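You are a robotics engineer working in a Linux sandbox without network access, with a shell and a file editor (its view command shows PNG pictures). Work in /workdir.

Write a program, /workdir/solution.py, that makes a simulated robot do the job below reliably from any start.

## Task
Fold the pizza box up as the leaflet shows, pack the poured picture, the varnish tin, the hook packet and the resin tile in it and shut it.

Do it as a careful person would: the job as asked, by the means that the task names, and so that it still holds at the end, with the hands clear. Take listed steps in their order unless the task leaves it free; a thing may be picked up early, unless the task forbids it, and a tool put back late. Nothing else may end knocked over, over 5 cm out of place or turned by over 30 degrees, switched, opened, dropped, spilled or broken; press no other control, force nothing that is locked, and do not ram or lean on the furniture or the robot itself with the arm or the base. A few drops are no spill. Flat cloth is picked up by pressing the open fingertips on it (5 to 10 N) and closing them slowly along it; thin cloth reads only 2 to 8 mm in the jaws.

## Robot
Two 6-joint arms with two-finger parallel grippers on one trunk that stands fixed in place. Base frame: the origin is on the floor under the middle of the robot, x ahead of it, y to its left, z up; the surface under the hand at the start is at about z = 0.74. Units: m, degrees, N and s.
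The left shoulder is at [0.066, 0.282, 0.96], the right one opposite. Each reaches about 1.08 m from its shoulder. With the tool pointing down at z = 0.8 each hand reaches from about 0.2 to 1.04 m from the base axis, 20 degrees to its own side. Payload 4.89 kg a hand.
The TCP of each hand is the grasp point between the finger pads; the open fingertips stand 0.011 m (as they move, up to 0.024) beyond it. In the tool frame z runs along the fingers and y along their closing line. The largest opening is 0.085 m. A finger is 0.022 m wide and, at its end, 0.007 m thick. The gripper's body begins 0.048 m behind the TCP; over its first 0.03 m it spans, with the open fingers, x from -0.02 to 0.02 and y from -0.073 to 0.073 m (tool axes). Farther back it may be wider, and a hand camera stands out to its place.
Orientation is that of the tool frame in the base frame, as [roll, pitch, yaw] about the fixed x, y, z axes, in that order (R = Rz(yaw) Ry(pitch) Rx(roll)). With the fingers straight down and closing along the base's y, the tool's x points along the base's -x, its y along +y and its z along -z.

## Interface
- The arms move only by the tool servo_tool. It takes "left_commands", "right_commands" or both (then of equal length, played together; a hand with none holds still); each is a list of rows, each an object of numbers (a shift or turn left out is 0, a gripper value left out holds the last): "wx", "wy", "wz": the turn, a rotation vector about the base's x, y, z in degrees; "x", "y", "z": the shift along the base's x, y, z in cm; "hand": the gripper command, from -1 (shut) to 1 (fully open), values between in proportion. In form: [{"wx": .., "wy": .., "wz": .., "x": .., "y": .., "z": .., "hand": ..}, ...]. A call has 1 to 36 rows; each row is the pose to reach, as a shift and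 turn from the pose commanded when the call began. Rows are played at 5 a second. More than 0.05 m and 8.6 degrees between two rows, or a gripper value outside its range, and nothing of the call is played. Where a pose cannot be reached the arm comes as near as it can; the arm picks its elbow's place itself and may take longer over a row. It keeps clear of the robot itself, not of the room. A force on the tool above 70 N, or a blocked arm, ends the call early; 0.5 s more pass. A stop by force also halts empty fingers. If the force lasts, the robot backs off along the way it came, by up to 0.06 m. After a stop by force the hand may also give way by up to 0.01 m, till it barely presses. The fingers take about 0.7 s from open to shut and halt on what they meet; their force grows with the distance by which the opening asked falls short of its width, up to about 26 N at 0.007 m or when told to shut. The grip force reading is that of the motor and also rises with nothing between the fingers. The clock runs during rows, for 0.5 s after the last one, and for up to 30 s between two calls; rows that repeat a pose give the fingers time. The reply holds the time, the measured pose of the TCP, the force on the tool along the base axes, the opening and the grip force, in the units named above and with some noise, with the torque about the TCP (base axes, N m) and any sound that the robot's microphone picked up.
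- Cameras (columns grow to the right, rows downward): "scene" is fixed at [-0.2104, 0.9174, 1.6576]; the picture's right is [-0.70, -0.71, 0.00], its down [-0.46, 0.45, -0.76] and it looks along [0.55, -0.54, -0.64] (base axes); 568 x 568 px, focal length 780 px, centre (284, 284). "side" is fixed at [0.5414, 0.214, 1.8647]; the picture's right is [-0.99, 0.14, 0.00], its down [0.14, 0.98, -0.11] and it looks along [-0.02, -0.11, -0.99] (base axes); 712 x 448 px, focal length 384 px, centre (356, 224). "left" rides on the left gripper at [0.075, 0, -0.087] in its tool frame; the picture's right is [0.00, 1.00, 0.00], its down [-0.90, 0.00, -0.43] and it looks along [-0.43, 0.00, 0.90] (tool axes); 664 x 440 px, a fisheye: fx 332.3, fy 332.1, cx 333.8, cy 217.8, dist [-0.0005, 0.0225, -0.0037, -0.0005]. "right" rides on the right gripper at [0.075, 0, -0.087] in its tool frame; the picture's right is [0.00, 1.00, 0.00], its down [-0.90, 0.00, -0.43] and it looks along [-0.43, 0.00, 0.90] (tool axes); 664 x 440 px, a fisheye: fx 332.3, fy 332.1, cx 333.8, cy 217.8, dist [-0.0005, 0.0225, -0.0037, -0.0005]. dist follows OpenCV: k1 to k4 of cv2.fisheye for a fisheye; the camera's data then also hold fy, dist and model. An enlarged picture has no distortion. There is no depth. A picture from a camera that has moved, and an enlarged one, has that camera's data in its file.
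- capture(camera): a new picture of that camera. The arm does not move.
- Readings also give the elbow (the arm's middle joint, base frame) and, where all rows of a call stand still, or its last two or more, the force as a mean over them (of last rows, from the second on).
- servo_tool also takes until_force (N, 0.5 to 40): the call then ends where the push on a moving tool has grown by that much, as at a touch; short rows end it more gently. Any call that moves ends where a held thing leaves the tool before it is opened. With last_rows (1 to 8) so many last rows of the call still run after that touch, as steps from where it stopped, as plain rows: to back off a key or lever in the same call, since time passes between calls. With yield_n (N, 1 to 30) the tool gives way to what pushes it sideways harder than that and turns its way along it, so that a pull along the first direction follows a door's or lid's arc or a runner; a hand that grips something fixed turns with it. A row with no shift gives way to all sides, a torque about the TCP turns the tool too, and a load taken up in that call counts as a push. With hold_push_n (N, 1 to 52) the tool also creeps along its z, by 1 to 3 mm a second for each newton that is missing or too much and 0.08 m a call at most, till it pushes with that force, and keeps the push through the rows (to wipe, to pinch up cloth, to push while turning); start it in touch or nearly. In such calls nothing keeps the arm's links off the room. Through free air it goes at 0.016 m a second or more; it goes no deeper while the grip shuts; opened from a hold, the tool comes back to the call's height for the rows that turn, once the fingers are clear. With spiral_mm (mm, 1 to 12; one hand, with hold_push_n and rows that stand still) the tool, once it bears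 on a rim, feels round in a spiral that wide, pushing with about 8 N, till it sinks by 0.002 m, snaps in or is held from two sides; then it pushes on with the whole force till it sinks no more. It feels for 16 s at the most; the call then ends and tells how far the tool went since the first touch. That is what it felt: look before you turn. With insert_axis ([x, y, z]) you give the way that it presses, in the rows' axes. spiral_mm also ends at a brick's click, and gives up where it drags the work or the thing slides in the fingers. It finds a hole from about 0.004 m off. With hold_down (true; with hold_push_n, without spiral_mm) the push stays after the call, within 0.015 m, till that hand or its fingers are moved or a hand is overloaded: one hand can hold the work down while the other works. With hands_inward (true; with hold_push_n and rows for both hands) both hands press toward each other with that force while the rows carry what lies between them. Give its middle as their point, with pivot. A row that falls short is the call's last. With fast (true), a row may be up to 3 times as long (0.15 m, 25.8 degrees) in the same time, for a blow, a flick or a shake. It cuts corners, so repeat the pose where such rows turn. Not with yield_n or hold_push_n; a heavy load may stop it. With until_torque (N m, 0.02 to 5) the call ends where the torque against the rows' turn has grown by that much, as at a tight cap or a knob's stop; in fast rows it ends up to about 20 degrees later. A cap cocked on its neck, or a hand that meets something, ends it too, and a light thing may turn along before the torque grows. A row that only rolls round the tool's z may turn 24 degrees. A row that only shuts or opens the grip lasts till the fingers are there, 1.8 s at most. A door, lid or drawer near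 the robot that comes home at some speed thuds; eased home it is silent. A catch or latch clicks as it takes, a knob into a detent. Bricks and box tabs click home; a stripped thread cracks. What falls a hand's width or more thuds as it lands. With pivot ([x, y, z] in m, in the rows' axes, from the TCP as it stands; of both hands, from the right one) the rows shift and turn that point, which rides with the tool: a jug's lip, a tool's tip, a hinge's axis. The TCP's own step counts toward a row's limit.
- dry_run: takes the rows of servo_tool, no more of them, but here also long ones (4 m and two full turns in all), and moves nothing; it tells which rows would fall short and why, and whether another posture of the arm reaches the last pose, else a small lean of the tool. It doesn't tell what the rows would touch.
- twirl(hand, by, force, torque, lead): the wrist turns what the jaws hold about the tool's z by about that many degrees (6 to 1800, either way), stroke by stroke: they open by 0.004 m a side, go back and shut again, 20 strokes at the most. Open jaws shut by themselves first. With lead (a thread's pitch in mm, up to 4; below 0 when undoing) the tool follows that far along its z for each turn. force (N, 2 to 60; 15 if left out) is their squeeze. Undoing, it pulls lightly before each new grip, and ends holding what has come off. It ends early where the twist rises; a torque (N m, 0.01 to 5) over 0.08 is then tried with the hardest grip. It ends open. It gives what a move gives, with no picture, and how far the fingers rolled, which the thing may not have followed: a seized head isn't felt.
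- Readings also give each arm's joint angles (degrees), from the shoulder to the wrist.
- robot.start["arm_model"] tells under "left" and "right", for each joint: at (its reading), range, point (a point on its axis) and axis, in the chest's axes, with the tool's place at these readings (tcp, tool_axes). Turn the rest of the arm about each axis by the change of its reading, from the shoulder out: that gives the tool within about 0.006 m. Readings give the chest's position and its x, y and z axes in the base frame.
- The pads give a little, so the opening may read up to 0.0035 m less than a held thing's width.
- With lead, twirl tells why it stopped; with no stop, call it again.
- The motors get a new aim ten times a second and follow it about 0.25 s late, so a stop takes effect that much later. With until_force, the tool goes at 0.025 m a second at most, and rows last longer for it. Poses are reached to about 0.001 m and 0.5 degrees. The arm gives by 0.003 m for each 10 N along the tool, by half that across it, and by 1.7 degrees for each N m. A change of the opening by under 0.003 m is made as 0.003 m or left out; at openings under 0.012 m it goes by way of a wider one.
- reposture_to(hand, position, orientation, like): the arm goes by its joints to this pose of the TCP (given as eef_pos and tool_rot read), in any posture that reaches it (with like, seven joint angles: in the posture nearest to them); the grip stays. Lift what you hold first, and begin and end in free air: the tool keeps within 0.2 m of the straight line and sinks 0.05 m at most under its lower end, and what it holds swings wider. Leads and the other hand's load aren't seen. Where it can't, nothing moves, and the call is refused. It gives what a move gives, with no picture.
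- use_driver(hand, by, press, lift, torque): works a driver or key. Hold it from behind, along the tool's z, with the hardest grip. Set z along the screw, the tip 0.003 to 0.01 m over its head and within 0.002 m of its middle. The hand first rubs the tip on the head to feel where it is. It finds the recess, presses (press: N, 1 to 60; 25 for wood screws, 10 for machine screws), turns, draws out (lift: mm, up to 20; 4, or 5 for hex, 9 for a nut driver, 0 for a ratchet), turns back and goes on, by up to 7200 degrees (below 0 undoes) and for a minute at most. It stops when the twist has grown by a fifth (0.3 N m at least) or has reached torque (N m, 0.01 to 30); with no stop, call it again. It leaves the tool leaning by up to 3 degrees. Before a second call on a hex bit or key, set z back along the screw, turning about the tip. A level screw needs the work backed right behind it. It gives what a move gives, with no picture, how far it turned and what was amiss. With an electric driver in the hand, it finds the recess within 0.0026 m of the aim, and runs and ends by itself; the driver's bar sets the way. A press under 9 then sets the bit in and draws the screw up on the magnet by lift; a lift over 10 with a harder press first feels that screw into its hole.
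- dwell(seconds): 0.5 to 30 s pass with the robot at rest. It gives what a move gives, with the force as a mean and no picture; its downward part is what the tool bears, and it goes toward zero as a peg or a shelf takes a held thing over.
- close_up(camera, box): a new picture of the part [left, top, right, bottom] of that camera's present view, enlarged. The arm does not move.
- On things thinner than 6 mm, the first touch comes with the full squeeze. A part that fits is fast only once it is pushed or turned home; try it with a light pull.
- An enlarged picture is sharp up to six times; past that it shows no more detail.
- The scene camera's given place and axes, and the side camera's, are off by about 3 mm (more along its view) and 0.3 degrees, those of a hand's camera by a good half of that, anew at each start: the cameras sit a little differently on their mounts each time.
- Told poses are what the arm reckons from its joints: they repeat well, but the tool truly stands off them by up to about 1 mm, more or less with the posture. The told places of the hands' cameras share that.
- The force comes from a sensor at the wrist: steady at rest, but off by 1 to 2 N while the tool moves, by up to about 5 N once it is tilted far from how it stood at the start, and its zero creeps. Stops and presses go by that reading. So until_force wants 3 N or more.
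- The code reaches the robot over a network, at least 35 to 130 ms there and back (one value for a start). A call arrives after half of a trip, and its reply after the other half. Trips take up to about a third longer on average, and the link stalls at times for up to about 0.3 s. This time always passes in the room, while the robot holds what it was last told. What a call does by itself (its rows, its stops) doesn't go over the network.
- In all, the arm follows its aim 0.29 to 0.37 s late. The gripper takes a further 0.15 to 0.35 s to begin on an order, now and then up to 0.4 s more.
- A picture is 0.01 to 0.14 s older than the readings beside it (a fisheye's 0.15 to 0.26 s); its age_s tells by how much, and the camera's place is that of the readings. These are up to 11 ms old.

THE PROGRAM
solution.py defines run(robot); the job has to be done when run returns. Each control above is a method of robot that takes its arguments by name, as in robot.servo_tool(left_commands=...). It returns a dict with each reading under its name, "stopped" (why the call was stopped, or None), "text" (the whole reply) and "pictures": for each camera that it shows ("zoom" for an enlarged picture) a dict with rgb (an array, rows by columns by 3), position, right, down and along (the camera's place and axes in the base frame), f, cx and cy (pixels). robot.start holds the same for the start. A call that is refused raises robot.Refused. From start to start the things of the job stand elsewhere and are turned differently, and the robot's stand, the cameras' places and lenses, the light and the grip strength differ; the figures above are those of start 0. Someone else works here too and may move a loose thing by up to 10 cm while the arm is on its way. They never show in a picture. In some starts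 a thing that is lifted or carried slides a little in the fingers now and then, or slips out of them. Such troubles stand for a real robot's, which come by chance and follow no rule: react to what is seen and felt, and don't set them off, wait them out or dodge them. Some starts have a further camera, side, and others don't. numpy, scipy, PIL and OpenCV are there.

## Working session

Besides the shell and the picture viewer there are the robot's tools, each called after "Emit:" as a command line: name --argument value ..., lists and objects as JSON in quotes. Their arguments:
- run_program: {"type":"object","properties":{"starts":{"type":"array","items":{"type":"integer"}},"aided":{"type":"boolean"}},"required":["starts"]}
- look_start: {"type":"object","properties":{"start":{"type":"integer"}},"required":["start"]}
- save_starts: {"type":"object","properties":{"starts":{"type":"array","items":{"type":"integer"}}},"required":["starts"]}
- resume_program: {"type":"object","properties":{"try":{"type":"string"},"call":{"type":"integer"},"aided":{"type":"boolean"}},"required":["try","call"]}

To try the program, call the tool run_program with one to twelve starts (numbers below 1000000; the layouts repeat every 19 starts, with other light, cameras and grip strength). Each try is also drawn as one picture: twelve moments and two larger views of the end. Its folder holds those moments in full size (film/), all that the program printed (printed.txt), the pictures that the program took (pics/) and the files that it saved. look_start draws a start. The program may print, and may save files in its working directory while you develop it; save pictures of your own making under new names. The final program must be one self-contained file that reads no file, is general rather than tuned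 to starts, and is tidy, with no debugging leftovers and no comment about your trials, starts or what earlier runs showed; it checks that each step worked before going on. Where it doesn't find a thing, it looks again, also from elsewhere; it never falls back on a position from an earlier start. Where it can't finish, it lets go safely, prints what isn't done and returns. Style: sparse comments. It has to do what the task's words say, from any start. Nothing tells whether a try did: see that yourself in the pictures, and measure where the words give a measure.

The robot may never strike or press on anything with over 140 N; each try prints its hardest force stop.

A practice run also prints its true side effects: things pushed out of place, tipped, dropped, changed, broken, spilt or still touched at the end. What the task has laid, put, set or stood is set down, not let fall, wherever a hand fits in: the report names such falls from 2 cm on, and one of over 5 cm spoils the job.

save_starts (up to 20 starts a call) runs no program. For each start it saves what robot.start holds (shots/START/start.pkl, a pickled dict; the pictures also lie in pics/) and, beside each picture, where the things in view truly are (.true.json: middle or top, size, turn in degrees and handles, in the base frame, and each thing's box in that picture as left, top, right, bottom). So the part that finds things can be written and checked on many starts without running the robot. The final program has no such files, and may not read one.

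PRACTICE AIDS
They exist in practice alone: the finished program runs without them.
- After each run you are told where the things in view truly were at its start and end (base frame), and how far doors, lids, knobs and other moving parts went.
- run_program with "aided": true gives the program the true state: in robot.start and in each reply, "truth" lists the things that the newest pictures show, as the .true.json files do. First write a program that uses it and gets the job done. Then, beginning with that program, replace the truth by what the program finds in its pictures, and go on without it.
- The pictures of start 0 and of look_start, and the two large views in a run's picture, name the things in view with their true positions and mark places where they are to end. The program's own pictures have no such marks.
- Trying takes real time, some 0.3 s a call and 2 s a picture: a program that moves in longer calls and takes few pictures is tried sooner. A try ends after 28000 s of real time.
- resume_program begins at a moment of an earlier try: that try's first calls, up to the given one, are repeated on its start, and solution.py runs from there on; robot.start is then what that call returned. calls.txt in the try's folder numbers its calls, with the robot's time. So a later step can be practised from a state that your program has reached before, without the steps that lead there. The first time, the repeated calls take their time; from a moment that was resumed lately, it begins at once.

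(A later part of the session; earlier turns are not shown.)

```bash
cd /workdir && cat src/see.py
```

```text
# The box: the card's thickness, the height of the walls, and how far the creases lie from the middle of the base

CARD, WALL = 0.003, 0.0511
SIDE, EAR, END, LID, FLAP = 0.0915, 0.0932, 0.0965, 0.1446, 0.3277
ENDS = (-1, 1)


def mirrored(half):
    return list(half) + [(-u, v) for u, v in reversed(half)]


def blank():
    """The panels lying flat, by name: parent, a point of the crease, the way out from it, outline."""
    panels = {'base': (None, (0, 0), (0, 1), mirrored([(SIDE, -END), (SIDE, END)]))}
    tabs = [(0.0883, -0.1513), (0.0853, -0.197), (0.068, -0.197), (0.065, -0.2), (0.035, -0.2), (0.032, -0.197)]
    for name, parent, half in (('front', 'base', [(0.092, -END), (0.092, -LID)]),
                               ('top', 'front', [(0.0883, -LID), (0.0883, -0.1513)]), ('inner', 'top', tabs),
                               ('back', 'base', [(0.091, END), (0.091, LID)]),
                               ('lid', 'back', [(0.087, LID), (0.087, FLAP)]),
                               ('flap', 'lid', [(0.081, FLAP), (0.0695, 0.367)])):
        panels[name] = (parent, (0, half[0][1]), (0, np.sign(half[0][1])), mirrored(half))
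    wing = [(0.087, 0.151), (0.094, 0.1525), (0.102, 0.158), (0.112, 0.168), (0.12, 0.18),
            (0.126, 0.194), (0.126, 0.3055), (0.087, 0.3205)]
    for s in ENDS:
        turned = lambda outline: [(s * u, v) for u, v in outline]
        panels['side', s] = ('base', (s * SIDE, 0), (s, 0), turned([(SIDE, -EAR), (0.139, -EAR), (0.139, EAR), (SIDE, EAR)]))
        for e, corner, end in ((-1, -0.134, -0.153), (1, 0.13, 0.148)):
            ear = [(0.094, e * EAR), (0.094, end), (0.1265, end), (0.137, corner), (0.137, e * EAR)]
            panels['ear', s, e] = (('side', s), (0, e * EAR), (0, e), turned(ear))
        panels['wing', s] = ('lid', (s * 0.087, 0), (s, 0), turned(wing))
    return panels


PANELS = blank()


def along(a, b, gap=0.005):
    """Points on the line from a to b, its direction and the normal to its right, for each point."""
    a, b = np.array(a, float), np.array(b, float)
    n = max(1, int(np.linalg.norm(b - a) / gap))
    t = unit(b - a)
    return [((*(a + (b - a) * (i + 0.5) / n), 0), (*t, 0), (t[1], -t[0], 0)) for i in range(n)]


def around(outline, gap=0.005):
    """The same for a closed outline, with the normals pointing outward."""
    outline = list(outline)
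    if cv2.contourArea(np.float32(outline), True) < 0:
        outline.reverse()
    return np.array([q for a, b in zip(outline, outline[1:] + outline[:1]) for q in along(a, b, gap)])


def cut_edges(name):
    q = around(PANELS[name][3])
    for child, (parent, point, way, _) in PANELS.items():
        if name in (child, parent):
            q = q[np.abs((q[:, 0, :2] - point) @ way) > 0.001]
    return q


CUTS = {name: cut_edges(name) for name in PANELS}
BOUNDS = {name: around(cv2.convexHull(np.float32(p[3]))[:, 0], 1) for name, p in PANELS.items()}
SLOTS = np.concatenate([around([(s * 0.032, -0.092), (s * 0.068, -0.092), (s * 0.068, -0.088), (s * 0.032, -0.088)], 0.0025)
                        for s in ENDS])
CREST = np.array(along((-0.08, -0.1431), (0.08, -0.1431)) + along((0.08, -0.1528), (-0.08, -0.1528)))
COVER = around(mirrored([(0.088, 0.1436), (0.088, 0.3287)]))


def placed(box, angles):
    """Axes and origin of each panel's middle plane in the base frame."""
    out = {None: (np.column_stack([box.u, box.v, UP]), box.at(0, 0, CARD / 2))}
    for name, (parent, point, way, _) in PANELS.items():
        (R, o), a = out[parent], angles.get(name, 0)
        d, point = np.array([*way, 0.0]), np.array([*point, 0.0])
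        turn = np.eye(3) + (cosd(a) - 1) * (np.outer(d, d) + np.outer(UP, UP)) + sind(a) * (np.outer(UP, d) - np.outer(d, UP))
        out[name] = (R @ turn, o + R @ (point - turn @ point))
    del out[None]
    return out


def locked(angles):
    return angles.get('inner') == 90


# Seeing the box

def hull(p, R, g, own):
    """Balls that cover a gripper: their middles and radii."""
    y = g / 2
    finger = ((y + 0.004, tip_length(g) - 0.006, 0.014), (y + 0.008, -0.005, 0.017), (y + 0.016, -0.025, 0.02),
              (0.6 * y + 0.026, -0.045, 0.022), (0.3 * y + 0.01, -0.05, 0.02), (0.04, -0.07, 0.024))
    balls = [(0, s * b, c, r) for s in ENDS for b, c, r in finger] + [(0, 0, -0.095, 0.04)]
    if not own:
        balls += [(0.075, 0, -0.09, 0.04), (-0.04, 0, -0.09, 0.03)] + [(0, 0, -z, 0.055) for z in (0.13, 0.18, 0.23, 0.28)]
    balls = np.array(balls)
    return p + balls[:, :3] @ R.T, balls[:, 3]


class Shot:
    """A picture with its camera and the grippers that may be in its way."""

    def __init__(self, name, cam, hands):
        self.name, self.told, self.rgb, self.panels = name, cam, cam['rgb'], {}
        self.mount(np.zeros(6))
        self.balls = [hull(*pose, h == name) for h, pose in hands.items()]
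        rgb = self.rgb.astype(np.float32)
        self.light = cv2.GaussianBlur(np.log(rgb @ np.float32([0, 0.3, 0.7]) + 12), (0, 0), 0.8)
        self.colour = cv2.GaussianBlur(np.log(rgb + 20), (0, 0), 0.8)
        hue = self.colour[..., ::2] - self.colour[..., 1:2]
        self.exposed = (1.02 - cv2.GaussianBlur(np.float32(rgb[..., 1] > 246), (0, 0), 12))**2
        self.hue = hue - np.median(hue[rgb[..., 1] > np.median(rgb[..., 1]) * 0.8], 0)

    def mount(self, error):
        """Correct the camera's place by a shift and a turn in its own axes."""
        axes = np.column_stack([self.told[k] for k in ('right', 'down', 'along')])
        self.eye = np.asarray(self.told['position']) + axes @ error[:3]
        self.axes = axes @ Rot.from_rotvec(error[3:]).as_matrix()

    def project(self, P):
        cam = self.told
        x, y, z = np.moveaxis((P - self.eye) @ self.axes, -1, 0)
        if cam.get('model') == 'fisheye':
            r = np.maximum(np.hypot(x, y), 1e-9)
            t = np.arctan2(r, z)
            s = np.where(t < 1.2, t * np.polyval(list(cam['dist'])[::-1] + [1], t * t) / r, 1e4)
        else:
            s = 1 / np.maximum(z, 1e-4)
        return np.stack([cam['cx'] - 0.5 + cam['f'] * x * s, cam['cy'] - 0.5 + cam.get('fy', cam['f']) * y * s], -1)

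    def sees(self, P):
        q, (h, w) = self.project(P), self.rgb.shape[:2]
        ok = (q > 4).all(-1) & (q[..., 0] < w - 5) & (q[..., 1] < h - 5)
        ray = P - self.eye
        far = np.linalg.norm(ray, axis=-1)
        ray = ray / far[..., None]
        if self.told.get('model') == 'fisheye':
            ok &= ray @ self.axes[:, 2] > 0.47
        for middles, radii in self.balls:
            for c, r in zip(middles - self.eye, radii):
                t = ray @ c
                ok &= (c @ c - t * t > r * r) | (t < 0) | (t > far + r)
        return ok & ~hidden(self.eye, P.reshape(-1, 3), self.panels).reshape(ok.shape)

    def sample(self, image, q):
        q = q.astype(np.float32)
        return cv2.remap(image, q[..., 0], q[..., 1], cv2.INTER_LINEAR, borderMode=cv2.BORDER_REPLICATE)

    def across(self, P, T, D):
        """Where edges lie in the picture, and their normals there, turned towards D."""
        q = self.project(P)
        t = self.project(P + T * 1e-4) - q
        n = t[:, ::-1] * [1, -1] / np.maximum(np.linalg.norm(t, axis=1, keepdims=True), 1e-9)
        return q, n * np.sign(((self.project(P + D * 1e-4) - q) * n).sum(1, keepdims=True) + 1e-12)

    def contrast(self, q, n, signed, reach, colour=False):
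        """The fall of light across each edge, in steps of half a pixel out to reach on both sides."""
        steps = np.arange(-reach - 0.5, reach + 0.6, 0.5)[:, None]
        line = q[:, None] + n[:, None] * steps
        beside = n[:, None, ::-1] * [1, -1]
        image = self.colour if colour else self.light
        profile = np.mean([self.sample(image, line + beside * k) for k in (-3, -1.5, 0, 1.5, 3)], 0)
        fall = profile[:, :-2] - profile[:, 2:]
        if colour:
            return np.linalg.norm(fall, axis=-1)
        return np.where(signed[:, None], np.maximum(fall, 0), np.abs(fall))


def strength(contrast):
    return contrast**2 / (contrast**2 + 0.03**2)


def hidden(eye, P, places):
    """Which points lie behind a panel."""
    out = np.zeros(len(P), bool)
    for name, (R, o) in places.items():
        e, q = (eye - o) @ R, (P - o) @ R
        behind = q[:, 2] * np.sign(e[2]) < -CARD / 2 - 0.0008
        hit = e[:2] + (q[:, :2] - e[:2]) * (e[2] / np.where(behind, e[2] - q[:, 2], 1))[:, None]
        rim = BOUNDS[name]
        out |= behind & (hit @ rim[:, 2, :2].T < (rim[:, 0] * rim[:, 2]).sum(1) + 0.002).all(1)
    return out


class Edges:
    """The box's edges that a picture should show, kept in their panels' own axes."""

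    def __init__(self, shot, box, angles, names=PANELS):
        places, parts = placed(box, angles), []
        for name in names:
            R, o = places[name]
            eye = (shot.eye - o) @ R
            face = UP * np.sign(eye[2]) * CARD / 2
            p, t, m = CUTS[name].transpose(1, 0, 2)
            view = np.cross(eye - p, t)
            rim = (((eye - p) * m).sum(1) > 0.3 * np.linalg.norm(view, axis=1))
            dark = np.where(rim[:, None], -face * 1000, m)
            parts += [(name, p + face, t, dark, rim | (R[2, 2] > 0.95)), (name, (p - face)[rim], t[rim], -dark[rim], True)]
            if name == 'base' and not locked(angles):
                parts.append((name, SLOTS[:, 0] + face, SLOTS[:, 1], -SLOTS[:, 2], True))
            if name == 'top' and locked(angles):
                parts.append((name, CREST[:, 0] + face, CREST[:, 1], -CREST[:, 2], False))
            if name == 'lid' and eye[2] < 0 and angles.get('lid', 0) > 30:
                parts.append((name, COVER[:, 0] + face / 2, COVER[:, 1], COVER[:, 2], True))
        self.shot, self.names = shot, list(PANELS)
        self.panel = np.concatenate([np.full(len(q[1]), self.names.index(q[0])) for q in parts])
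        self.local = np.concatenate([np.stack(q[1:4], 1) for q in parts])
        self.signed = np.concatenate([np.broadcast_to(q[4], len(q[1])) for q in parts])
        P, T, _ = self.world(places)
        ray = (P - shot.eye) / np.linalg.norm(P - shot.eye, axis=1, keepdims=True)
        keep = shot.sees(P) & ~hidden(shot.eye, P, places) & (np.abs((ray * T).sum(1)) < 0.9)
        self.panel, self.local, self.signed = self.panel[keep], self.local[keep], self.signed[keep]
        self.q, self.n = shot.across(*self.world(places))

    def world(self, places):
        R, o = (np.array([places[name][k] for name in self.names])[self.panel] for k in (0, 1))
        P, T, D = np.einsum('nij,nkj->kni', R, self.local)
        return P + o, T, D

    def shift(self, places):
        return ((self.shot.project(self.world(places)[0]) - self.q) * self.n).sum(1)

    def contrast(self, reach):
        if not len(self.q):
            return np.zeros((0, int(4 * reach + 1)))
        return self.shot.contrast(self.q, self.n, self.signed, reach)


def peaks(contrast):
    """Offset in pixels and weight of the best edge on each profile."""
    i = np.clip(contrast.argmax(1), 1, contrast.shape[1] - 2)
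    a, b, c = (contrast[np.arange(len(i)), i + k] for k in (-1, 0, 1))
    fine = np.clip((a - c) / np.minimum(2 * (a - 2 * b + c), -1e-9), -1, 1)
    return (i + fine - contrast.shape[1] // 2) / 2, strength(b) * (b >= np.maximum(a, c))


def solve(J, offset, weight, x, spread):
    """A robust step that explains the offsets, with x held near zero by its spread."""
    step = np.zeros(len(x))
    for scale in (3, 1.5, 1, 1):
        w = 0.2 * weight / (1 + ((offset - J @ step) / scale)**2)**2
        step = np.linalg.solve(J.T @ (J * w[:, None]) + np.diag(spread**-2.0), J.T @ (w * offset) - x / spread**2)
    return step


def nudged(box, x):
    return Frame(box.o + [x[0], x[1], 0], box.yaw + x[2])


def agreement(shots, box, angles, names=PANELS):
    """How clearly each expected edge shows."""
    return np.concatenate([strength(Edges(s, box, angles, names).contrast(1).max(1)) for s in shots])


def clarity(shots, box, angles):
    """How well the edges along the box and those across it both agree with the pictures."""
    edges = [Edges(s, box, angles) for s in shots]
    shown = np.concatenate([strength(e.contrast(1).max(1)) for e in edges])
    lengthwise = np.concatenate([np.abs(e.world(placed(box, angles))[1] @ box.v) > 0.7 for e in edges])
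    return min(shown[k].sum() / max(k.sum(), 30) for k in (lengthwise, ~lengthwise))


def slide(shots, box, angles, names):
    """The best place for the box within a finger's width or so."""
    grid = np.mgrid[-0.015:0.015:21j, -0.015:0.015:21j, -5:5:15j].reshape(3, -1).T
    score = -20 * (grid**2 @ [1e3, 1e3, 0.004])
    for s in shots:
        edges = Edges(s, box, angles, names)
        if len(edges.q):
            J = np.array([edges.shift(placed(nudged(box, d), angles)) / d.max() for d in np.diag([1e-3, 1e-3, 0.1])])
            table = cv2.dilate(strength(edges.contrast(45)), np.ones((1, 5)))
            table[:, [0, -1]] = 0
            score += table[np.arange(len(table)), np.clip(np.rint(grid @ J * 2) + 90, 0, 180).astype(int)].sum(1)
    return nudged(box, grid[score.argmax()])


def borne(name):
    """A panel and all that hang on it."""
    return [name] + [n for child, p in PANELS.items() if p[0] == name for n in borne(child)]


def swing(shots, box, angles, name, low, high):
    """The angle at which a panel's edges show best."""
    tried = np.arange(low, high + 0.1, 1 if name in ('front', 'back', 'lid') else 2)
    return tried[np.argmax([(agreement(shots, box, {**angles, name: a}, borne(name)) - 0.4).sum() for a in tried])]


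def refine(shots, box, angles, loose, mounts=None):
    """Fit the box's place and the loose angles; given mounts, fill in the hand cameras' errors too."""
    spread = np.array([0.02, 0.02, 5] + [3] * len(loose) + ([0.0012, 0.0012, 0.003] + [0.0025] * 3) * 2 * (mounts is not None))

    def state(x):
        if mounts is not None:
            mounts.update(zip(HANDS, x[-12:].reshape(2, 6)))
            for s in shots:
                s.mount(mounts[s.name])
        return nudged(box, x), {**angles, **{n: angles.get(n, 0) + d for n, d in zip(loose, x[3:])}}
    x = np.zeros(len(spread))
    for reach in (8, 5) * (mounts is not None) + (5, 3.5, 2.5, 2):
        now = state(x)
        edges = [Edges(s, *now) for s in shots]
        offset, weight = peaks(np.concatenate([e.contrast(reach) for e in edges]))
        J = []
        for d in np.diag(spread * 0.01):
            places = placed(*state(x + d))
            J.append(np.concatenate([e.shift(places) for e in edges]) / d.max())
        x += solve(np.array(J).T, offset, weight, x, spread)
    return state(x)


class Plan:
    """The pictures laid out on a level plane, as a map with x down its rows."""

    def __init__(self, shots, low, high, border, z, cell):
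        x, y = np.mgrid[low[0] - border:high[0] + border:cell, low[1] - border:high[1] + border:cell]
        self.points, self.cell = np.stack([x, y, np.full_like(x, z)], -1), cell
        self.inside = np.uint8((x > low[0]) & (x < high[0]) & (y > low[1]) & (y < high[1]))
        self.views = []
        for s in shots:
            seen = cv2.erode(np.float32(s.sees(self.points[::3, ::3])), np.ones((2, 2)))
            q = s.project(self.points)
            detail = np.float32(s.told['f'] / 330 / np.linalg.norm(self.points - s.eye, axis=-1))
            self.views.append((s, q, cv2.resize(seen, x.shape[::-1]) * s.sample(s.exposed, q) * detail**3))

    def mean(self, read):
        total = sum(seen for _, _, seen in self.views) + 1e-3
        return sum(read(s, q) * (seen / total)[..., None] for s, q, seen in self.views)

    def edges(self, colour=False):
        """The direction in which the light falls, and the same without its sign."""
        def read(s, q):
            image = np.atleast_3d(cv2.GaussianBlur(s.sample(s.colour if colour else s.light, q), (0, 0), 0.7))
            g = -(np.gradient(image, axis=0) + 1j * np.gradient(image, axis=1))
            square = (g * g).sum(-1)
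            g = g[..., 0] / np.sqrt(np.abs(square) + 0.03**2)
            square = square / (np.abs(square) + (0.06 if colour else 0.03)**2)
            return np.float32(np.stack([g.real, g.imag, square.real, square.imag], -1))
        return cv2.GaussianBlur(self.mean(read), (0, 0), 0.8)

    def match(self, field, points, values):
        """For every cell, the summed product of the values with the field at the points' offsets."""
        cells = np.rint(points / self.cell).astype(int)
        r = np.abs(cells).max(0)
        stamp = np.zeros((*(2 * r + 1), field.shape[2]), np.float32)
        np.add.at(stamp, tuple((cells + r).T), values)
        return cv2.matchTemplate(cv2.copyMakeBorder(field, r[0], r[0], r[1], r[1], cv2.BORDER_CONSTANT), stamp, cv2.TM_CCORR)


def edge_values(normals, signed):
    n = normals[:, 0] + 1j * normals[:, 1]
    n /= np.abs(n)
    return np.column_stack([n.real * signed, n.imag * signed, (n * n).real * ~signed, (n * n).imag * ~signed])


def search_box(shots, low, high, table, angles, yaws):
    """The likeliest place of the box, from its level edges on the table and at the height of its walls."""
    levels = [(z, Plan(shots, low, high, 0.39, table + z, 0.003)) for z in (CARD, 0.048)]
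    fields = [plan.edges() for _, plan in levels]
    best = (-np.inf, None)
    for yaw in yaws:
        parts = []
        for name, (R, o) in placed(Frame([0, 0, 0], yaw), angles).items():
            q = {'base': SLOTS * [[1], [1], [-1]], 'top': CREST}.get(name, CUTS[name])
            if len(q) and (name != 'base' or not locked(angles)) and (name != 'top' or locked(angles)):
                P, T, M = (q @ R.T).transpose(1, 0, 2)
                flat = R[2, 2] > 0.95 and name != 'top'
                values = edge_values(M if flat else np.cross(T, UP) + 1e-9, np.full(len(q), flat))
                parts.append(np.column_stack([P + o, values])[np.abs(T[:, 2]) < 0.2])
        parts, score = np.concatenate(parts), 0
        for (z, plan), field in zip(levels, fields):
            on = parts[np.abs(parts[:, 2] - z) < 0.005]
            if len(on):
                score = score + plan.match(field, on[:, :2], on[:, 3:])
        score = score * plan.inside
        if score.max() > best[0]:
            best = (score.max(), Frame([*plan.points.reshape(-1, 3)[score.argmax(), :2], table], yaw))
    return best[1]


def fit_box(shots, box, angles, swings):
    """Place and angles of the box near an estimate; swings gives a range for each panel that has been moved."""
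    moved = {n for name in swings for n in borne(name)}
    box, angles = slide(shots, box, angles, [n for n in PANELS if n not in moved]), dict(angles)
    for name, (low, high) in swings.items():
        angles[name] = swing(shots, box, angles, name, low, high)
    fast = ('front', 'top', 'inner', ('side', -1), ('side', 1)) if locked(angles) else ()
    return refine(shots, box, angles, [n for n in angles if n not in fast])


# Seeing the things

ROUNDING = {'picture': 0.0013, 'tin': 0.0025, 'hooks': 0.0003, 'tile': 0.0015}
FLAT = ('top', 'bottom')
FACES = {'picture': ('top', 'side'), 'tin': FLAT, 'hooks': (*FLAT, 'side', 'end'), 'tile': ('top', 'side')}


def ramp(x, low, high):
    return np.clip((x - low) / (high - low), 0, 1)


def tint(name, hue):
    """How well a hue (red and blue, each against green) suits a thing."""
    red, blue = hue[..., :1], hue[..., 1:]
    orange = ramp(red, 0.03, 0.12) * ramp(-blue, 0.15, 0.35)
    return {'picture': 1.5 * ramp(red, 0.03, 0.12) * ramp(blue - 0.6 * red, 0.02, 0.12) + 0.6 * orange,
            'tile': orange,
            'hooks': ramp(-red, 0.1, 0.25) * ramp(-blue, -0.35, -0.2),
            'tin': ramp(-blue, 0.05, 0.25) * ramp(-red, -0.12, -0.04),
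            'metal': 0 * red,
            'tape': ramp(red, 0.1, 0.25) * ramp(blue, 0.05, 0.15)}[name]


def find_edge(shots, table):
    """How far ahead the table's front edge lies, by the pink tape along it."""
    plan = Plan(shots, (0.25, -0.55), (0.75, 0.55), 0, table, 0.002)
    tape = plan.mean(lambda s, q: tint('tape', s.sample(s.hue, q)))[..., 0].mean(1)
    i = tape.argmax()
    return plan.points[i + np.argmax(tape[i:] < tape[i] / 2), 0, 0] - 0.013 if tape[i] > 0.25 else None


def size(name, face):
    """Length and width of the face that is up, and its height."""
    a, b, c = SIZES[name]
    return {'side': (a, c, b), 'end': (b, c, a)}.get(face, (a, b, c))


def shape(name, grow=0.0, face='top'):
    a, b, _ = np.array(size(name, face)) / 2 + grow
    return [tuple(level(t)[:2] * a) for t in range(0, 360, 10)] if name == 'tin' else [(a, b), (-a, b), (-a, -b), (a, -b)]


def shaped(name, p, yaw):
    return p + np.array(shape(name)) @ rot(UP, yaw).T[:2]


def search_item(shots, name, face, low, high, floor, taken=()):
    """The likeliest place, heading and score of a thing that lies with this face up, outside the taken areas."""
    length, width, height = size(name, face)
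    plan = Plan(shots, low, high, 0.08, floor + height, 0.002)
    colour = 'metal' if (name, face) == ('tin', 'bottom') else name
    tinted = np.max([tint(colour, s.sample(s.hue, q)) * (seen[..., None] > 0) for s, q, seen in plan.views], 0)
    field = np.dstack([plan.edges(True)[..., 2:], np.float32(tinted)])
    for area in taken:
        cv2.fillConvexPoly(plan.inside, cv2.convexHull(np.int32((area - plan.points[0, 0])[:, :2] / plan.cell)[:, ::-1]), 0)
    rim, ring = around(shape(name, -ROUNDING[name], face), 0.002), around(shape(name, 0.012, face), 0.002)[:, 0]
    inner = np.concatenate([around(shape(name, -d * min(width, 0.04), face), 0.003)[:, 0] for d in (0.1, 0.225, 0.375)])
    halved = (name, face) == ('hooks', 'top')
    paint = 2 * np.sign(inner[:, 1]) if halved else np.ones(len(inner))
    period = 360 if halved else 180 if length > width else 1 if name == 'tin' else 90
    best = (-np.inf,)
    for yaw in range(0, period, 3 if name == 'picture' else 6):
        R = rot(UP, yaw).T
        values = np.zeros((len(rim) + len(inner) + len(ring), 3))
        values[:len(rim), :2] = edge_values(rim[:, 2] @ R, np.zeros(len(rim), bool))[:, 2:] / len(rim)
        values[len(rim):, 2] = np.r_[paint * 0.4 / len(inner), np.full(len(ring), -0.4 / len(ring))]
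        score = plan.match(field, (np.concatenate([rim[:, 0], inner, ring]) @ R)[:, :2], values) * plan.inside
        if score.max() > best[0]:
            best = (score.max(), np.r_[plan.points.reshape(-1, 3)[score.argmax(), :2], floor], yaw)
    return best[1], best[2], best[0]


def fit_item(shots, name, face, p, yaw):
    """Place and heading of a thing from the rim of its upper face, and how much of that rim shows."""
    rim = around(shape(name, -ROUNDING[name], face), 0.003)
    spread, x = np.array([0.01, 0.01, 0.01 if name == 'tin' else 10]), np.zeros(3)

    def world(x):
        P, T, M = (rim @ rot(UP, yaw + x[2]).T).transpose(1, 0, 2)
        return np.array([P + p + [x[0], x[1], size(name, face)[2]], T, M])

    def measure(shot, reach):
        keep = shot.sees(world(x)[0])
        if keep.sum() < 12:
            return np.zeros((0, 5))
        q, n = shot.across(*world(x)[:, keep])
        J = [((shot.project(world(x + d)[0, keep]) - q) * n).sum(1) / d.max() for d in np.diag(spread * 0.01)]
        return np.column_stack([*peaks(shot.contrast(q, n, None, reach, True)), *J])
    for reach in (7, 4, 2.5, 2):
        offset, weight, *J = np.concatenate([measure(s, reach) for s in shots]).T
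        x += solve(np.array(J).T, offset, weight, x, spread)
    return p + [x[0], x[1], 0], yaw + x[2], (weight * (np.abs(offset) < 1.5)).sum() / max(len(weight), 0.7 * len(rim))
```

```bash
cd /workdir && cat src/core.py; cat src/x.py src/inject.py src/resume.py; cat P; cat mk.sh
```

```text
"""Folds a pizza box, packs four things in it and shuts it.

The box and the things are found in the hand cameras' pictures, by fitting their outlines.
One hand holds the box down while the other folds; each fold is looked at and repeated if it has sprung back.
Lengths are in metres, angles in degrees."""
import re
from contextlib import suppress

import cv2
import numpy as np
from scipy.spatial.transform import Rotation as Rot

HANDS = ('left', 'right')
UP = np.array([0.0, 0.0, 1.0])
BACK = np.array([-1.0, 0.0, 0.0])
OPEN = 0.085
PAD = 0.0062
NAMES = {'picture': 'poured picture', 'tin': 'varnish tin', 'hooks': 'hook packet', 'tile': 'resin tile'}
SIZES = {'picture': (0.14, 0.05, 0.017), 'tin': (0.046, 0.046, 0.018),
         'hooks': (0.06, 0.04, 0.018), 'tile': (0.042, 0.042, 0.016)}


class Failed(Exception):
    """A step cannot be done."""


class Snag(Exception):
    """A move was stopped or fell short."""


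# Geometry

def unit(v):
    v = np.asarray(v, float)
    return v / np.linalg.norm(v)


def cosd(a):
    return np.cos(np.radians(a))


def sind(a):
    return np.sin(np.radians(a))


def heading(d):
    return np.degrees(np.arctan2(d[1], d[0]))


def level(a):
    return np.array([cosd(a), sind(a), 0.0])


def wrap(a, period=360):
    return (a + period / 2) % period - period / 2


def rot(axis, deg):
    return Rot.from_rotvec(unit(axis) * np.radians(deg)).as_matrix()


def angle_between(Ra, Rb):
    return np.degrees(Rot.from_matrix(Rb @ Ra.T).magnitude())


def rectangle(p, yaw, length, width):
    a, b = level(yaw) * length / 2, level(yaw + 90) * width / 2
    return np.array([p + a + b, p + a - b, p - a - b, p - a + b])


def footprint(name, p, yaw, margin=0.0):
    return rectangle(p, yaw, SIZES[name][0] + 2 * margin, SIZES[name][1] + 2 * margin)


def overlap(a, b):
    return cv2.intersectConvexConvex(*(cv2.convexHull(np.float32(q[:, :2] * 1000)) for q in (a, b)))[0] > 0


class Frame:
    """The middle of the box's base, with v towards the lid and u away from the robot."""

    def __init__(self, o, yaw):
        self.o, self.yaw = np.array(o, float), yaw
        self.v = level(yaw)
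        self.u = level(yaw + 90) * np.copysign(1, level(yaw + 90)[0])

    def at(self, u, v, z=0.0):
        return self.o + self.u * u + self.v * v + UP * z

    def local(self, p):
        return (np.asarray(p) - self.o) @ np.column_stack([self.u, self.v, UP])

    def toward(self, other, t):
        return Frame(self.o + (other.o - self.o) * t, self.yaw + wrap(other.yaw - self.yaw) * t)


# Moving the hands. A pose is a position, the tool's axes and an opening.

def tool(z, x):
    """Tool axes with the fingers along z and the camera on the side of x."""
    z = unit(z)
    x = unit(np.asarray(x, float) - z * np.dot(x, z))
    return np.column_stack([x, np.cross(z, x), z])


def tip_length(g):
    return float(np.sqrt(0.05715**2 - (g / 2 - 0.0053)**2) - 0.0326)


def tips(point, cam, g, z=-UP):
    """Pose with the fingertips on both sides of point."""
    R = tool(z, cam)
    return point - R[:, 2] * tip_length(g), R, g


def pad(point, out, lean, cam, g):
    """Pose that puts the inner edge of the outer fingertip at point, leaning outward."""
    R = tool(-out * sind(lean) - UP * cosd(lean), cam)
    side = np.sign(R[:, 1] @ (out * cosd(lean) - UP * sind(lean)))
    return point - R @ [0, side * g / 2, tip_length(g)], R, g


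def side_of(h):
    return 1 if h == 'left' else -1


def other(h):
    return 'right' if h == 'left' else 'left'


def inward(h, p):
    """Heading of the camera at which the wrist is in the middle of its range."""
    d = p[:2] - [0.06, 0.42 * side_of(h)]
    return heading(d) + side_of(h) * np.degrees(np.arcsin(0.133 / max(np.linalg.norm(d), 0.15))) + 180


class Arms:
    """Keeps the commanded poses, so that moves can be given in the base frame."""

    def __init__(self, robot):
        self.robot, self.last, self.clicks = robot, robot.start, 0
        self.p, self.R, self.g = {}, {}, {h: min(self.width(h), OPEN) for h in HANDS}
        self.sync(*HANDS)

    def call(self, control, **arguments):
        self.last = getattr(self.robot, control)(**arguments)
        self.clicks += sum(line.count('click') for line in self.last['text'].split('\n') if line.startswith('heard'))
        return self.last

    def pos(self, h):
        return np.array(self.last[h + '_eef_pos'])

    def ori(self, h):
        return Rot.from_euler('xyz', self.last[h + '_tool_rot'], degrees=True).as_matrix()

    def force(self, h):
        return np.array(self.last[h + '_force'])

    def width(self, h):
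        return self.last[h + '_grip_width']

    def sync(self, *hands):
        for h in hands:
            self.p[h], self.R[h] = self.pos(h), self.ori(h)

    def row(self, h, p, R, g):
        values = np.r_[(p - self.p[h]) * 100, Rot.from_matrix(R @ self.R[h].T).as_rotvec(degrees=True)]
        row = dict(zip(('x', 'y', 'z', 'wx', 'wy', 'wz'), values.tolist()))
        return row if g is None else dict(row, hand=float(np.clip(2 * g / OPEN - 1, -1, 1)))

    def play(self, paths, carrying=False, slack=0.004, **options):
        """Play lists of poses, one for each hand and of one length. True if an expected touch ended them."""
        n, i = len(next(iter(paths.values()))), 0
        while i < n:
            j = min(i + 36, n)
            while j > i + 1 and any(angle_between(self.R[h], q[1]) > 170 for h in paths for q in paths[h][i:j]):
                j -= 1
            rows = {h + '_commands': [self.row(h, *q) for q in paths[h][i:j]] for h in paths}
            reply = self.call('servo_tool', **rows, **options)
            for h, path in paths.items():
                self.p[h], self.R[h] = path[j - 1][:2]
                self.g[h] = next((q[2] for q in reversed(path[i:j]) if q[2] is not None), self.g[h])
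            stop = reply['stopped']
            short = [h for h in paths if h + ' hand out of reach' in reply['text']]
            self.sync(*(paths if stop else short))
            if stop and 'as much as was asked' in stop:
                return True
            if stop and (carrying or 'left the tool' not in stop):
                raise Snag(stop)
            if stop:
                # Card that slides off a finger is reported as a loss: go on from there.
                j = i + int(np.clip(int(re.search(r'row (\d+)|$', stop).group(1) or 36), 1, j - i))
                self.move({h: path[min(j, n - 1)] for h, path in paths.items()}, slack=slack, **options)
            elif any(np.linalg.norm(self.p[h] - paths[h][j - 1][0]) > slack for h in short):
                raise Snag('out of reach')
            i = j
        return False

    def move(self, ways, step=0.04, turn=8.0, rest=0, **options):
        """For each hand a pose or a list of poses to pass through; what is None or left out stays."""
        ways = {h: w if isinstance(w, list) else [w] for h, w in ways.items()}
        paths, at = {h: [] for h in ways}, {h: (self.p[h], self.R[h], self.g[h]) for h in ways}
        for k in range(max(len(w) for w in ways.values())):
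            given = {h: (*w[min(k, len(w) - 1)], None, None, None)[:3] for h, w in ways.items()}
            to = {h: [old if new is None else new for old, new in zip(at[h], given[h])] for h in ways}
            n = max(max(np.linalg.norm(to[h][0] - at[h][0]) / step, angle_between(at[h][1], to[h][1]) / turn) for h in ways)
            n = max(1, int(np.ceil(n - 1e-6)))
            for h in ways:
                (p0, R0, g0), (p1, R1, g1) = at[h], to[h]
                w = Rot.from_matrix(R1 @ R0.T).as_rotvec()
                for t in np.arange(1, n + 1) / n:
                    g = None if given[h][2] is None else g0 + (g1 - g0) * t
                    paths[h].append((p0 + (p1 - p0) * t, Rot.from_rotvec(w * t).as_matrix() @ R0, g))
            at = to
        return self.play({h: path + path[-1:] * rest for h, path in paths.items()}, **options)

    def grip(self, h, g):
        self.play({h: [(self.p[h], self.R[h], g)]})

    def wait(self, seconds):
        self.call('dwell', seconds=seconds)
TIMES, RNG = 1, np.random.default_rng(2)


def run(robot):
    self = resumed(robot, 0.479, [[0.00134, 5e-05, 5e-05, 0.00239, -0.00099, 0.00114], [-0.00083, 0.00183, 0.001, -0.00199, 0.00305, -0.0013]])
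    self.angles.update(STANDING)
    for name in SIZES:
        try:
            self.stow(name, False)
        except Failed as e:
            log('!!FAILED', e)
        except Exception:
            log('!!' + traceback.format_exc())
            return


_carry, DROPS = Handling.carry, {}


def dev_carry(self, h, route):
    f = sys._getframe(1)
    name = f.f_locals.get('name')
    if f.f_code.co_name != 'put_in' or DROPS.get(name, 0) >= TIMES:
        return _carry(self, h, route)
    DROPS[name] = DROPS.get(name, 0) + 1
    a, cam0 = route[-2] if len(route) > 1 else (self.p[h], self.R[h][:, 0])
    b, cam1 = route[-1]
    ts = np.linspace(0, 1, 50)
    k = np.argmin([abs(np.abs(self.box.local(a + (b - a) * t)[:2]).max() - 0.092) for t in ts])
    d = unit((b - a) * [1, 1, 0])
    q = a + (b - a) * ts[k] + d * RNG.uniform(-0.02, 0.035)
    cam = level(heading(cam0) + wrap(heading(cam1) - heading(cam0)) * ts[k])
    _carry(self, h, route[:-1] + [(q, cam)])
    log('DROP', name, fmt(self.box.local(q)[:2], 1000))
    self.grip(h, OPEN)
    self.move({h: (self.p[h] + d * 0.04,)})
    raise Snag('injected')


Handling.carry = dev_carry


def resumed(robot, edge, mounts=None):
    robot = Spy(robot)
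    job = Job(robot)
    job.edge = edge
    T = {}
    for c in ('scene', 'left', 'right'):
        T.update(truth(robot.capture(camera=c)))
    b = T['pizza box']
    job.box = Frame([*b['centre'][:2], 0.74], b['yaw'] + 90)
    job.angles = {k: a for k, a in true_angles(T, job.box).items() if abs(a) > 1}
    for n, full in NAMES.items():
        if full in T:
            job.items[n] = (np.r_[T[full]['centre'][:2], 0.74], T[full]['yaw'])
    if mounts is not None:
        job.mounts = dict(zip(HANDS, np.array(mounts)))
    SEEN.update(job.angles)
    log('== survey')
    return job
#!/bin/bash
# P [run-glob]: short log of item handling
for d in /workdir/runs/${1:-$(ls /workdir/runs | tail -1)}; do echo "### $d"; grep -E "DROP|seek |way_out|!!|find |^[0-9]+ free<|set_down<.*w[0-9]+ *$|Error|File" $d/log.txt | grep -v "set_down\|injected\|^[0-9]* go<\|roll_front\|click\|lower_lid" | sed 's/^ *//' | cut -c1-${W:-130}; done
#!/bin/bash
cd /workdir; cat src/core.py src/see.py src/bench.py src/job.py "$@" > solution.py; python3 -m py_compile solution.py
```

```bash
cd /workdir && ls runs | tail -5; ./P | head -80; cat src/log.py; cat t_dr.py ds.py t_lib.py
```

```text
048_start49
048_start50
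048_start53
049_start44
050_start44
### /workdir/runs/050_start44
DROP picture [45 -96]
seek top picture [26 -142 0] y-101 err[0 -0] z8 tilt0 | t0:0.98+0.67 s0:0.73+0.77 t35:0.78+0.49
DROP tin [-29 -94]
seek askew tin [-30 -180 0] y90 err[-2 3] z9 tilt180 | t0:0.64+0.41 b0:0.64+0.41 b18:0.50+0.38
way_out [9 -50 0]
734 free<transfer F[-30 -185 42]f[1 1 1]w0 
737 free<transfer F[-21 -234 42]f[1 3 5]w0 
seek askew tin [-23 -228 0] y90 err[-2 0] z9 tilt180 | t0:0.76+0.39 b0:0.76+0.39 t18:0.46+0.44
way_out [1 -50 0]
759 free<transfer F[-22 -233 42]f[0 0 -0]w0 
763 free<transfer F[-20 -282 42]f[0 2 4]w0 
seek askew tin [-20 -279 0] y90 err[-1 2] z9 tilt180 | t0:0.77+0.41 b0:0.77+0.41 b18:0.50+0.47
way_out [-2 -50 0]
786 free<transfer F[-19 -283 42]f[0 0 -0]w0 
789 free<transfer F[-21 -332 42]f[0 3 5]w0 
seek askew tin [-22 -323 0] y90 err[-3 -1] z9 tilt180 | b0:0.73+0.36 t0:0.73+0.36 b18:0.49+0.42
way_out [1 -50 0]
815 free<transfer F[-22 -328 42]f[0 1 -0]w0 
819 free<transfer F[-20 -378 42]f[0 3 5]w0 
seek top tin [-19 -374 0] y90 err[1 2] z9 tilt180 | t0:0.75+0.42 b0:0.75+0.42 t18:0.49+0.44
see_item !!NO tin [-19 -374 0] y90 err[1 2] z9 tilt180
seek askew tin [-21 -371 0] y90 err[-2 -1] z9 tilt180 | t0:0.74+0.36 b0:0.74+0.36 t18:0.52+0.44
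way_out [-0 -50 0]
863 free<transfer F[-21 -376 42]f[1 0 -0]w0 
866 free<transfer F[-21 -425 42]f[1 2 5]w0 
seek askew tin [-19 -420 0] y90 err[1 -0] z9 tilt180 | t0:0.72+0.41 b0:0.72+0.41 t18:0.50+0.42
way_out [-2 -50 0]
893 free<transfer F[-18 -425 42]f[1 1 -0]w0 
896 free<transfer F[-21 -475 42]f[1 2 2]w0 
seek askew tin [-24 -470 0] y90 err[-3 2] z9 tilt180 | t0:0.74+0.38 b0:0.74+0.38 t18:0.47+0.49
!!FAILED the varnish tin does not lie in the box
DROP hooks [67 -1]
seek side hooks [64 -6 3] y-139 err[1 4] z35 tilt46 | s0:0.82+0.53 b0:0.68+0.50 t0:0.62+0.48
way_out [26 -23 0]
969 free<transfer L[68 -10 80]f[-1 0 0]w0 
972 free<transfer L[94 -33 73]f[-2 2 4]w0 box[8.3 -2.1]y-0 
seek end hooks [76 -23 3] y-159 err[5 13] z32 tilt54 | e0:0.69+0.47 s0:0.78+0.39 b0:0.63+0.54
way_out [-33 12 0]
1003 free<transfer F[72 -21 57]f[1 0 -0]w0 
seek top hooks [65 2 3] y10 err[0 2] z22 tilt19 | t0:0.97+0.57 b0:0.84+0.57 b18:0.77+0.64
way_out [-68 -22 0]
1040 free<pick L[65 1 57]f[-1 0 1]w0 
1045 free<pick L[-4 -20 36]f[1 1 -0]w0 
seek top hooks [66 3 3] y14 err[3 1] z22 tilt18 | t0:0.99+0.53 s0:0.86+0.57 b0:0.90+0.53
way_out [-65 -21 0]
1088 free<pick L[62 0 56]f[-1 0 0]w0 
1093 free<pick L[-5 -20 35]f[-0 -0 -0]w0 
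seek side hooks [63 -3 3] y-166 err[2 6] z21 tilt17 | s0:0.88+0.63 t0:0.99+0.50 t18:0.89+0.56
way_out [34 -9 0]
1126 free<transfer L[68 -4 54]f[-1 1 1]w0 
1129 free<transfer L[102 -13 53]f[-2 -0 4]w0 back=16 box[23.0 -6.5]y-3 
seek askew hooks [84 -6 18] y8 err[-1 4] z21 tilt17 | t18:1.00+0.61 t0:0.89+0.65 b18:0.84+0.61
way_out [-83 -13 0]
1174 free<transfer F[79 -7 53]f[1 0 -0]w0 
1180 free<transfer F[-5 -20 47]f[1 1 -1]w0 box[-20.7 4.3]y3 
seek top hooks [34 -1 3] y14 err[1 1] z20 tilt17 | t0:1.03+0.62 b0:0.87+0.62 t18:0.92+0.52
1214 carry<dev_carry L[185 242 62]f[-1 0 -1]w34 !!['stopped in row 9 (right hand): LEFT']
!!SNAG carry<dev_carry ('stopped in row 9 (right hand): the held thing left the tool; the commanded pose is now the measure
seek top tile [186 320 0] y92 err[-1 2] z8 tilt0 | t0:1.02+0.71 t18:0.90+0.54 s0:0.52+0.51


import pickle, sys, traceback
TRUTH = {}


def log(*a):
    with open('log.txt', 'a') as f:
        print(*a, file=f)


def fmt(v, k=1, d=0):
    return '[' + ' '.join(f'{x * k:.{d}f}' for x in v) + ']'


def truth(r):
    return {t['name'].replace('pizza box ', ''): t for t in r.get('truth') or []}


def nm(n):
    return n if isinstance(n, str) else n[0][0] + ''.join('+' if k > 0 else '-' for k in n[1:])


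def true_angles(T, box):
    a = {}
    for n, t in T.items():
        if 'now' in t:
            s = int(np.sign(box.local(t['centre'])[0]))
            k = {'front wall': 'front', 'wall top': 'top', 'inner wall': 'inner', 'back wall': 'back', 'lid': 'lid', 'lid flap': 'flap'}.get(n)
            a[k or (('side', s) if 'side' in n else ('wing', s) if 'wing' in n else ('ear', s, -1 if 'front' in n else 1))] = t['now']
    return a


def callers():
    f, out = sys._getframe(2), []
    while f and f.f_code.co_name != 'run':
        n = f.f_code.co_name
        if n not in ('play', 'move', 'call', '<lambda>', 'until', 'attempt', 'wrapped', '<listcomp>', 'dev_call'):
            out.append(n)
        f = f.f_back
    return '<'.join(out[:2])


def box_err(self, T):
    b = T.get('pizza box')
    return '' if b is None or self.box is None else f" box{fmt(self.box.local(b['centre'])[:2], 1000, 1)}y{wrap(b['yaw'] + 90 - self.box.yaw):.0f}" + (f"t{b['tilt']}" if b['tilt'] else '')


_call, SEEN = Arms.call, {}


def changed(text):
    now = np.array([float(x) for x in re.findall(r'-?[0-9.]+', text)[:3]] or [0, 0, 0])
    if np.abs(now - SEEN.get('err', 0)).max() > 1.6 or 't' in text:
        SEEN['err'] = now
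        return text
    return ''


def dev_call(self, control, **arguments):
    r = _call(self, control, **arguments)
    self.n = getattr(self, 'n', 0) + 1
    T, s = truth(r), ''
    if self.box is not None:
        B = np.column_stack([self.u, self.v, UP])
        s = ' '.join(f"{'F' if h == self.F else 'L'}{fmt(self.box.local(self.pos(h)), 1000)}f{fmt(B.T @ self.force(h))}w{self.width(h) * 1000:.0f}" for h in (self.F, self.L)
                     if h + '_commands' in arguments or np.linalg.norm(self.force(h)) > 8 and np.linalg.norm(self.force(h) - SEEN.get(h, 0)) > 6)
        SEEN.update({h: self.force(h) for h in HANDS})
        now = true_angles(T, self.box)
        s += ''.join(f' {nm(k)}={a:.0f}' for k, a in now.items() if abs(a - SEEN.get(k, 0)) > 1.5)
        SEEN.update({k: a for k, a in now.items() if abs(a - SEEN.get(k, 0)) > 1.5})
    extra = [l.replace('; the commanded pose is now the measured one', '').replace('the held thing left the tool', 'LEFT')[:110] for l in r['text'].split('\n') if (':' not in l or any(k in l for k in ('sound', 'reach', 'stop', 'click', 'short', 'heard'))) and 'so far' not in l and 'as much as was asked' not in l and l.strip()]
    log(f"{r.get('clock'):.0f} {callers()} {s}{changed(box_err(self, T))}", '!!' + str(extra) if extra else '')
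    return r


Arms.call = dev_call


class Spy:
    def __init__(self, robot):
        self._robot = robot

    def __getattr__(self, k):
        return getattr(self._robot, k)

    def capture(self, camera):
        r = self._robot.capture(camera=camera)
        TRUTH.update(truth(r))
        return r


_shots = Bench.shots


def dev_shots(self, *hands):
    TRUTH.clear()
    shots = _shots(self, *hands)
    with open('data.pkl', 'ab') as f:
        for s in shots:
            c = dict(s.told, rgb=cv2.imencode('.png', s.rgb)[1])
            pickle.dump(dict(tag=callers(), hand=s.name, cam=c, clock=self.last.get('clock'), p={k: self.pos(k) for k in HANDS}, R={k: self.ori(k) for k in HANDS},
                             g={k: self.width(k) for k in HANDS}, truth=dict(TRUTH), mount=self.mounts[s.name].copy(), angles=dict(self.angles), items=dict(self.items), faces=dict(self.faces),
                             box=self.box and (self.box.o.copy(), self.box.yaw)), f)
    return shots


Bench.shots = dev_shots


def spy(cls, name, report):
    inner = getattr(cls, name)

    def wrapped(self, *a, **k):
        before = self.box
        r = inner(self, *a, **k)
        log('   ', name, report(self, r, before, *a, **k))
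        return r
    setattr(cls, name, wrapped)


def report_box(self, r, before, shots, *a):
    true = true_angles(TRUTH, self.box)
    names = [n for m in a if isinstance(m, dict) for n in m]
    names = list(dict.fromkeys(names + [n for n in true if abs(true[n] - self.angles.get(n, 0)) > 5]))
    return (f"{'ok' if r else '!!NO'} c{clarity(shots, self.box, self.angles):.2f} moved{fmt(before.local(self.box.o)[:2], 1000)}y{wrap(self.box.yaw - before.yaw):.1f}{box_err(self, TRUTH)} "
            + ' '.join(f"{nm(n)}={self.angles.get(n, 0):.0f}" + (f"/{true[n]:.0f}" if n in true else '') for n in names))


def report_item(self, name):
    p, yaw = self.items[name]
    t = TRUTH.get(NAMES[name])
    return f"{name} {fmt(self.box.local(p), 1000)} y{wrap(yaw - self.box.yaw):.0f}" + ('' if not t else f" err{fmt((p - t['centre'])[:2], 1000)} z{(t['centre'][2] - .74) * 1000:.0f} tilt{t['tilt']}")


spy(Bench, 'track', report_box)
spy(Bench, 'confirm', report_box)
spy(Bench, 'see_item', lambda self, r, b, h, name: ('ok ' if r else '!!NO ') + report_item(self, name))
spy(Bench, 'find', lambda self, r, b, name, shots=None: report_item(self, name))
spy(Bench, 'seek', lambda self, r, b, h, name: self.faces[name] + ' ' + report_item(self, name) + ' | ' + ' '.join(f'{f[2][0]}{f[3] * 1000:.0f}:{f[0] - f[1]:.2f}+{f[1]:.2f}' for f in sorted(self.found, key=lambda f: -f[0])[:3]))
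spy(Handling, 'way_out', lambda self, r, b, name: fmt(self.box.local(self.box.o + r), 1000))
spy(Bench, 'calibrate', lambda self, r, b: f'edge {self.edge:.3f} table {self.table:.4f} ' + ' '.join(fmt(m, 1000, 1) for m in self.mounts.values()) + box_err(self, TRUTH))
_snag = Snag.__init__
Snag.__init__ = lambda self, *a: (log('    !!SNAG', callers(), str(a)[:100]), _snag(self, *a))[1]


def staged(name):
    inner = getattr(Job, name)

    def wrapped(self):
        log('==', name)
        if name == globals().get('STOP'):
            raise Failed('dev stop')
        return inner(self)
    setattr(Job, name, wrapped)


for _n in ('survey', 'calibrate', 'lay_out', 'fold_sides', 'fold_ears', 'fold_front', 'crease_lid', 'raise_lid', 'pack', 'shut', 'slide_on'):
    staged(_n)
_run = run


def run(robot):
    try:
        _run(Spy(robot))
    except Exception:
        log('!!' + traceback.format_exc())
        print(traceback.format_exc()[-600:])
from t_lib import *
D=[e for e in load('runs/'+sys.argv[1]) if e['tag'].startswith('seek')]
G=[D[i:i+3] for i in range(0,len(D),3)]
ims=[];labels=[]
name=sys.argv[2]
for k in map(int,sys.argv[3:]):
    for e in G[k]:
        s=shot_of(e); t=e['truth'].get(NAMES[name]); 
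        c=s.project(np.array(t['centre'])) if t else (332,220)
        x=int(np.clip(c[0]-110,0,444)); y=int(np.clip(c[1]-85,0,270))
        ims.append(cv2.resize(s.rgb[y:y+170,x:x+220],None,fx=1.2,fy=1.2,interpolation=cv2.INTER_CUBIC)); labels.append('%d %.0f'%(k,e['clock']))
print(len(G),[round(g[0]['clock']) for g in G])
save(grid(ims,6,w=264,labels=labels),'dr.jpg')
import pickle,cv2,glob,numpy as np
def load(run,decode=True):
    out=[]
    with open(run+'/data.pkl','rb') as f:
        while True:
            try: d=pickle.load(f)
            except EOFError: break
            out+= d if isinstance(d,list) else [d]
    for e in out:
        if decode: e['cam']['rgb']=cv2.imdecode(e['cam']['rgb'],cv2.IMREAD_COLOR)
        if isinstance(e['truth'],list): e['truth']={t['name'].replace('pizza box ',''):t for t in e['truth']}
    return out
def save(im,name='m.jpg'): cv2.imwrite('/workdir/v/'+name,np.ascontiguousarray(im[...,::-1]),[cv2.IMWRITE_JPEG_QUALITY,88])
def grid(ims,cols,w=498,labels=None):
    ims=[cv2.resize(i,(w,int(round(i.shape[0]*w/i.shape[1]))),interpolation=cv2.INTER_AREA) for i in ims]
    for i,l in zip(ims,labels or []): cv2.putText(i,str(l),(5,18),0,0.55,(255,0,0),2)
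    ims+=[ims[0]*0]*(-len(ims)%cols)
    return np.vstack([np.hstack(ims[i:i+cols]) for i in range(0,len(ims),cols)])
import sys,glob,time,numpy as np,cv2
from ds import *
src=open('src/core.py').read()+open('src/see.py').read()
exec(src)
def true_frame(T, table=0.74):
    c = np.array(T['pizza box']['centre']); yaw = T['pizza box']['yaw'] + 90
    for n in ('lid flap', 'lid', 'inner wall'):
        if n in T and T[n]['pivot'][2] < 0.745:
            d = (np.array(T[n]['pivot']) - c) * (1 if n != 'inner wall' else -1)
            if abs(wrap(heading(d) - yaw)) < 0.7:
                yaw = heading(d); break
    return Frame([c[0], c[1], table], yaw)
def true_angles(T,box):
    a={}
    for n,t in T.items():
        if 'now' not in t: continue
        s=int(np.sign(box.local(t['centre'])[0]))
        k={'front wall':'front','wall top':'top','inner wall':'inner','back wall':'back','lid':'lid','lid flap':'flap'}.get(n)
        if k is None: k=('side',s) if 'side' in n else ('wing',s) if 'wing' in n else ('ear',s,-1 if 'front' in n else 1)
        a[k]=t['now']
    return a
def shot_of(e): return Shot(e['hand'],e['cam'],{h:(e['p'][h],e['R'][h],e['g'][h]) for h in HANDS})
def draw(shot,box,angles,k=2,mask=False):
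    im=cv2.resize(shot.rgb,None,fx=k,fy=k,interpolation=cv2.INTER_CUBIC)
    E=Edges(shot,box,angles)
    for q,n,s in zip(E.q,E.n,E.signed):
        c=(q+0.5)*k-0.5
        cv2.circle(im,tuple(np.int32(c*16)),24,(255,0,0) if s else (0,0,255),-1,cv2.LINE_AA,4)
    return im
```

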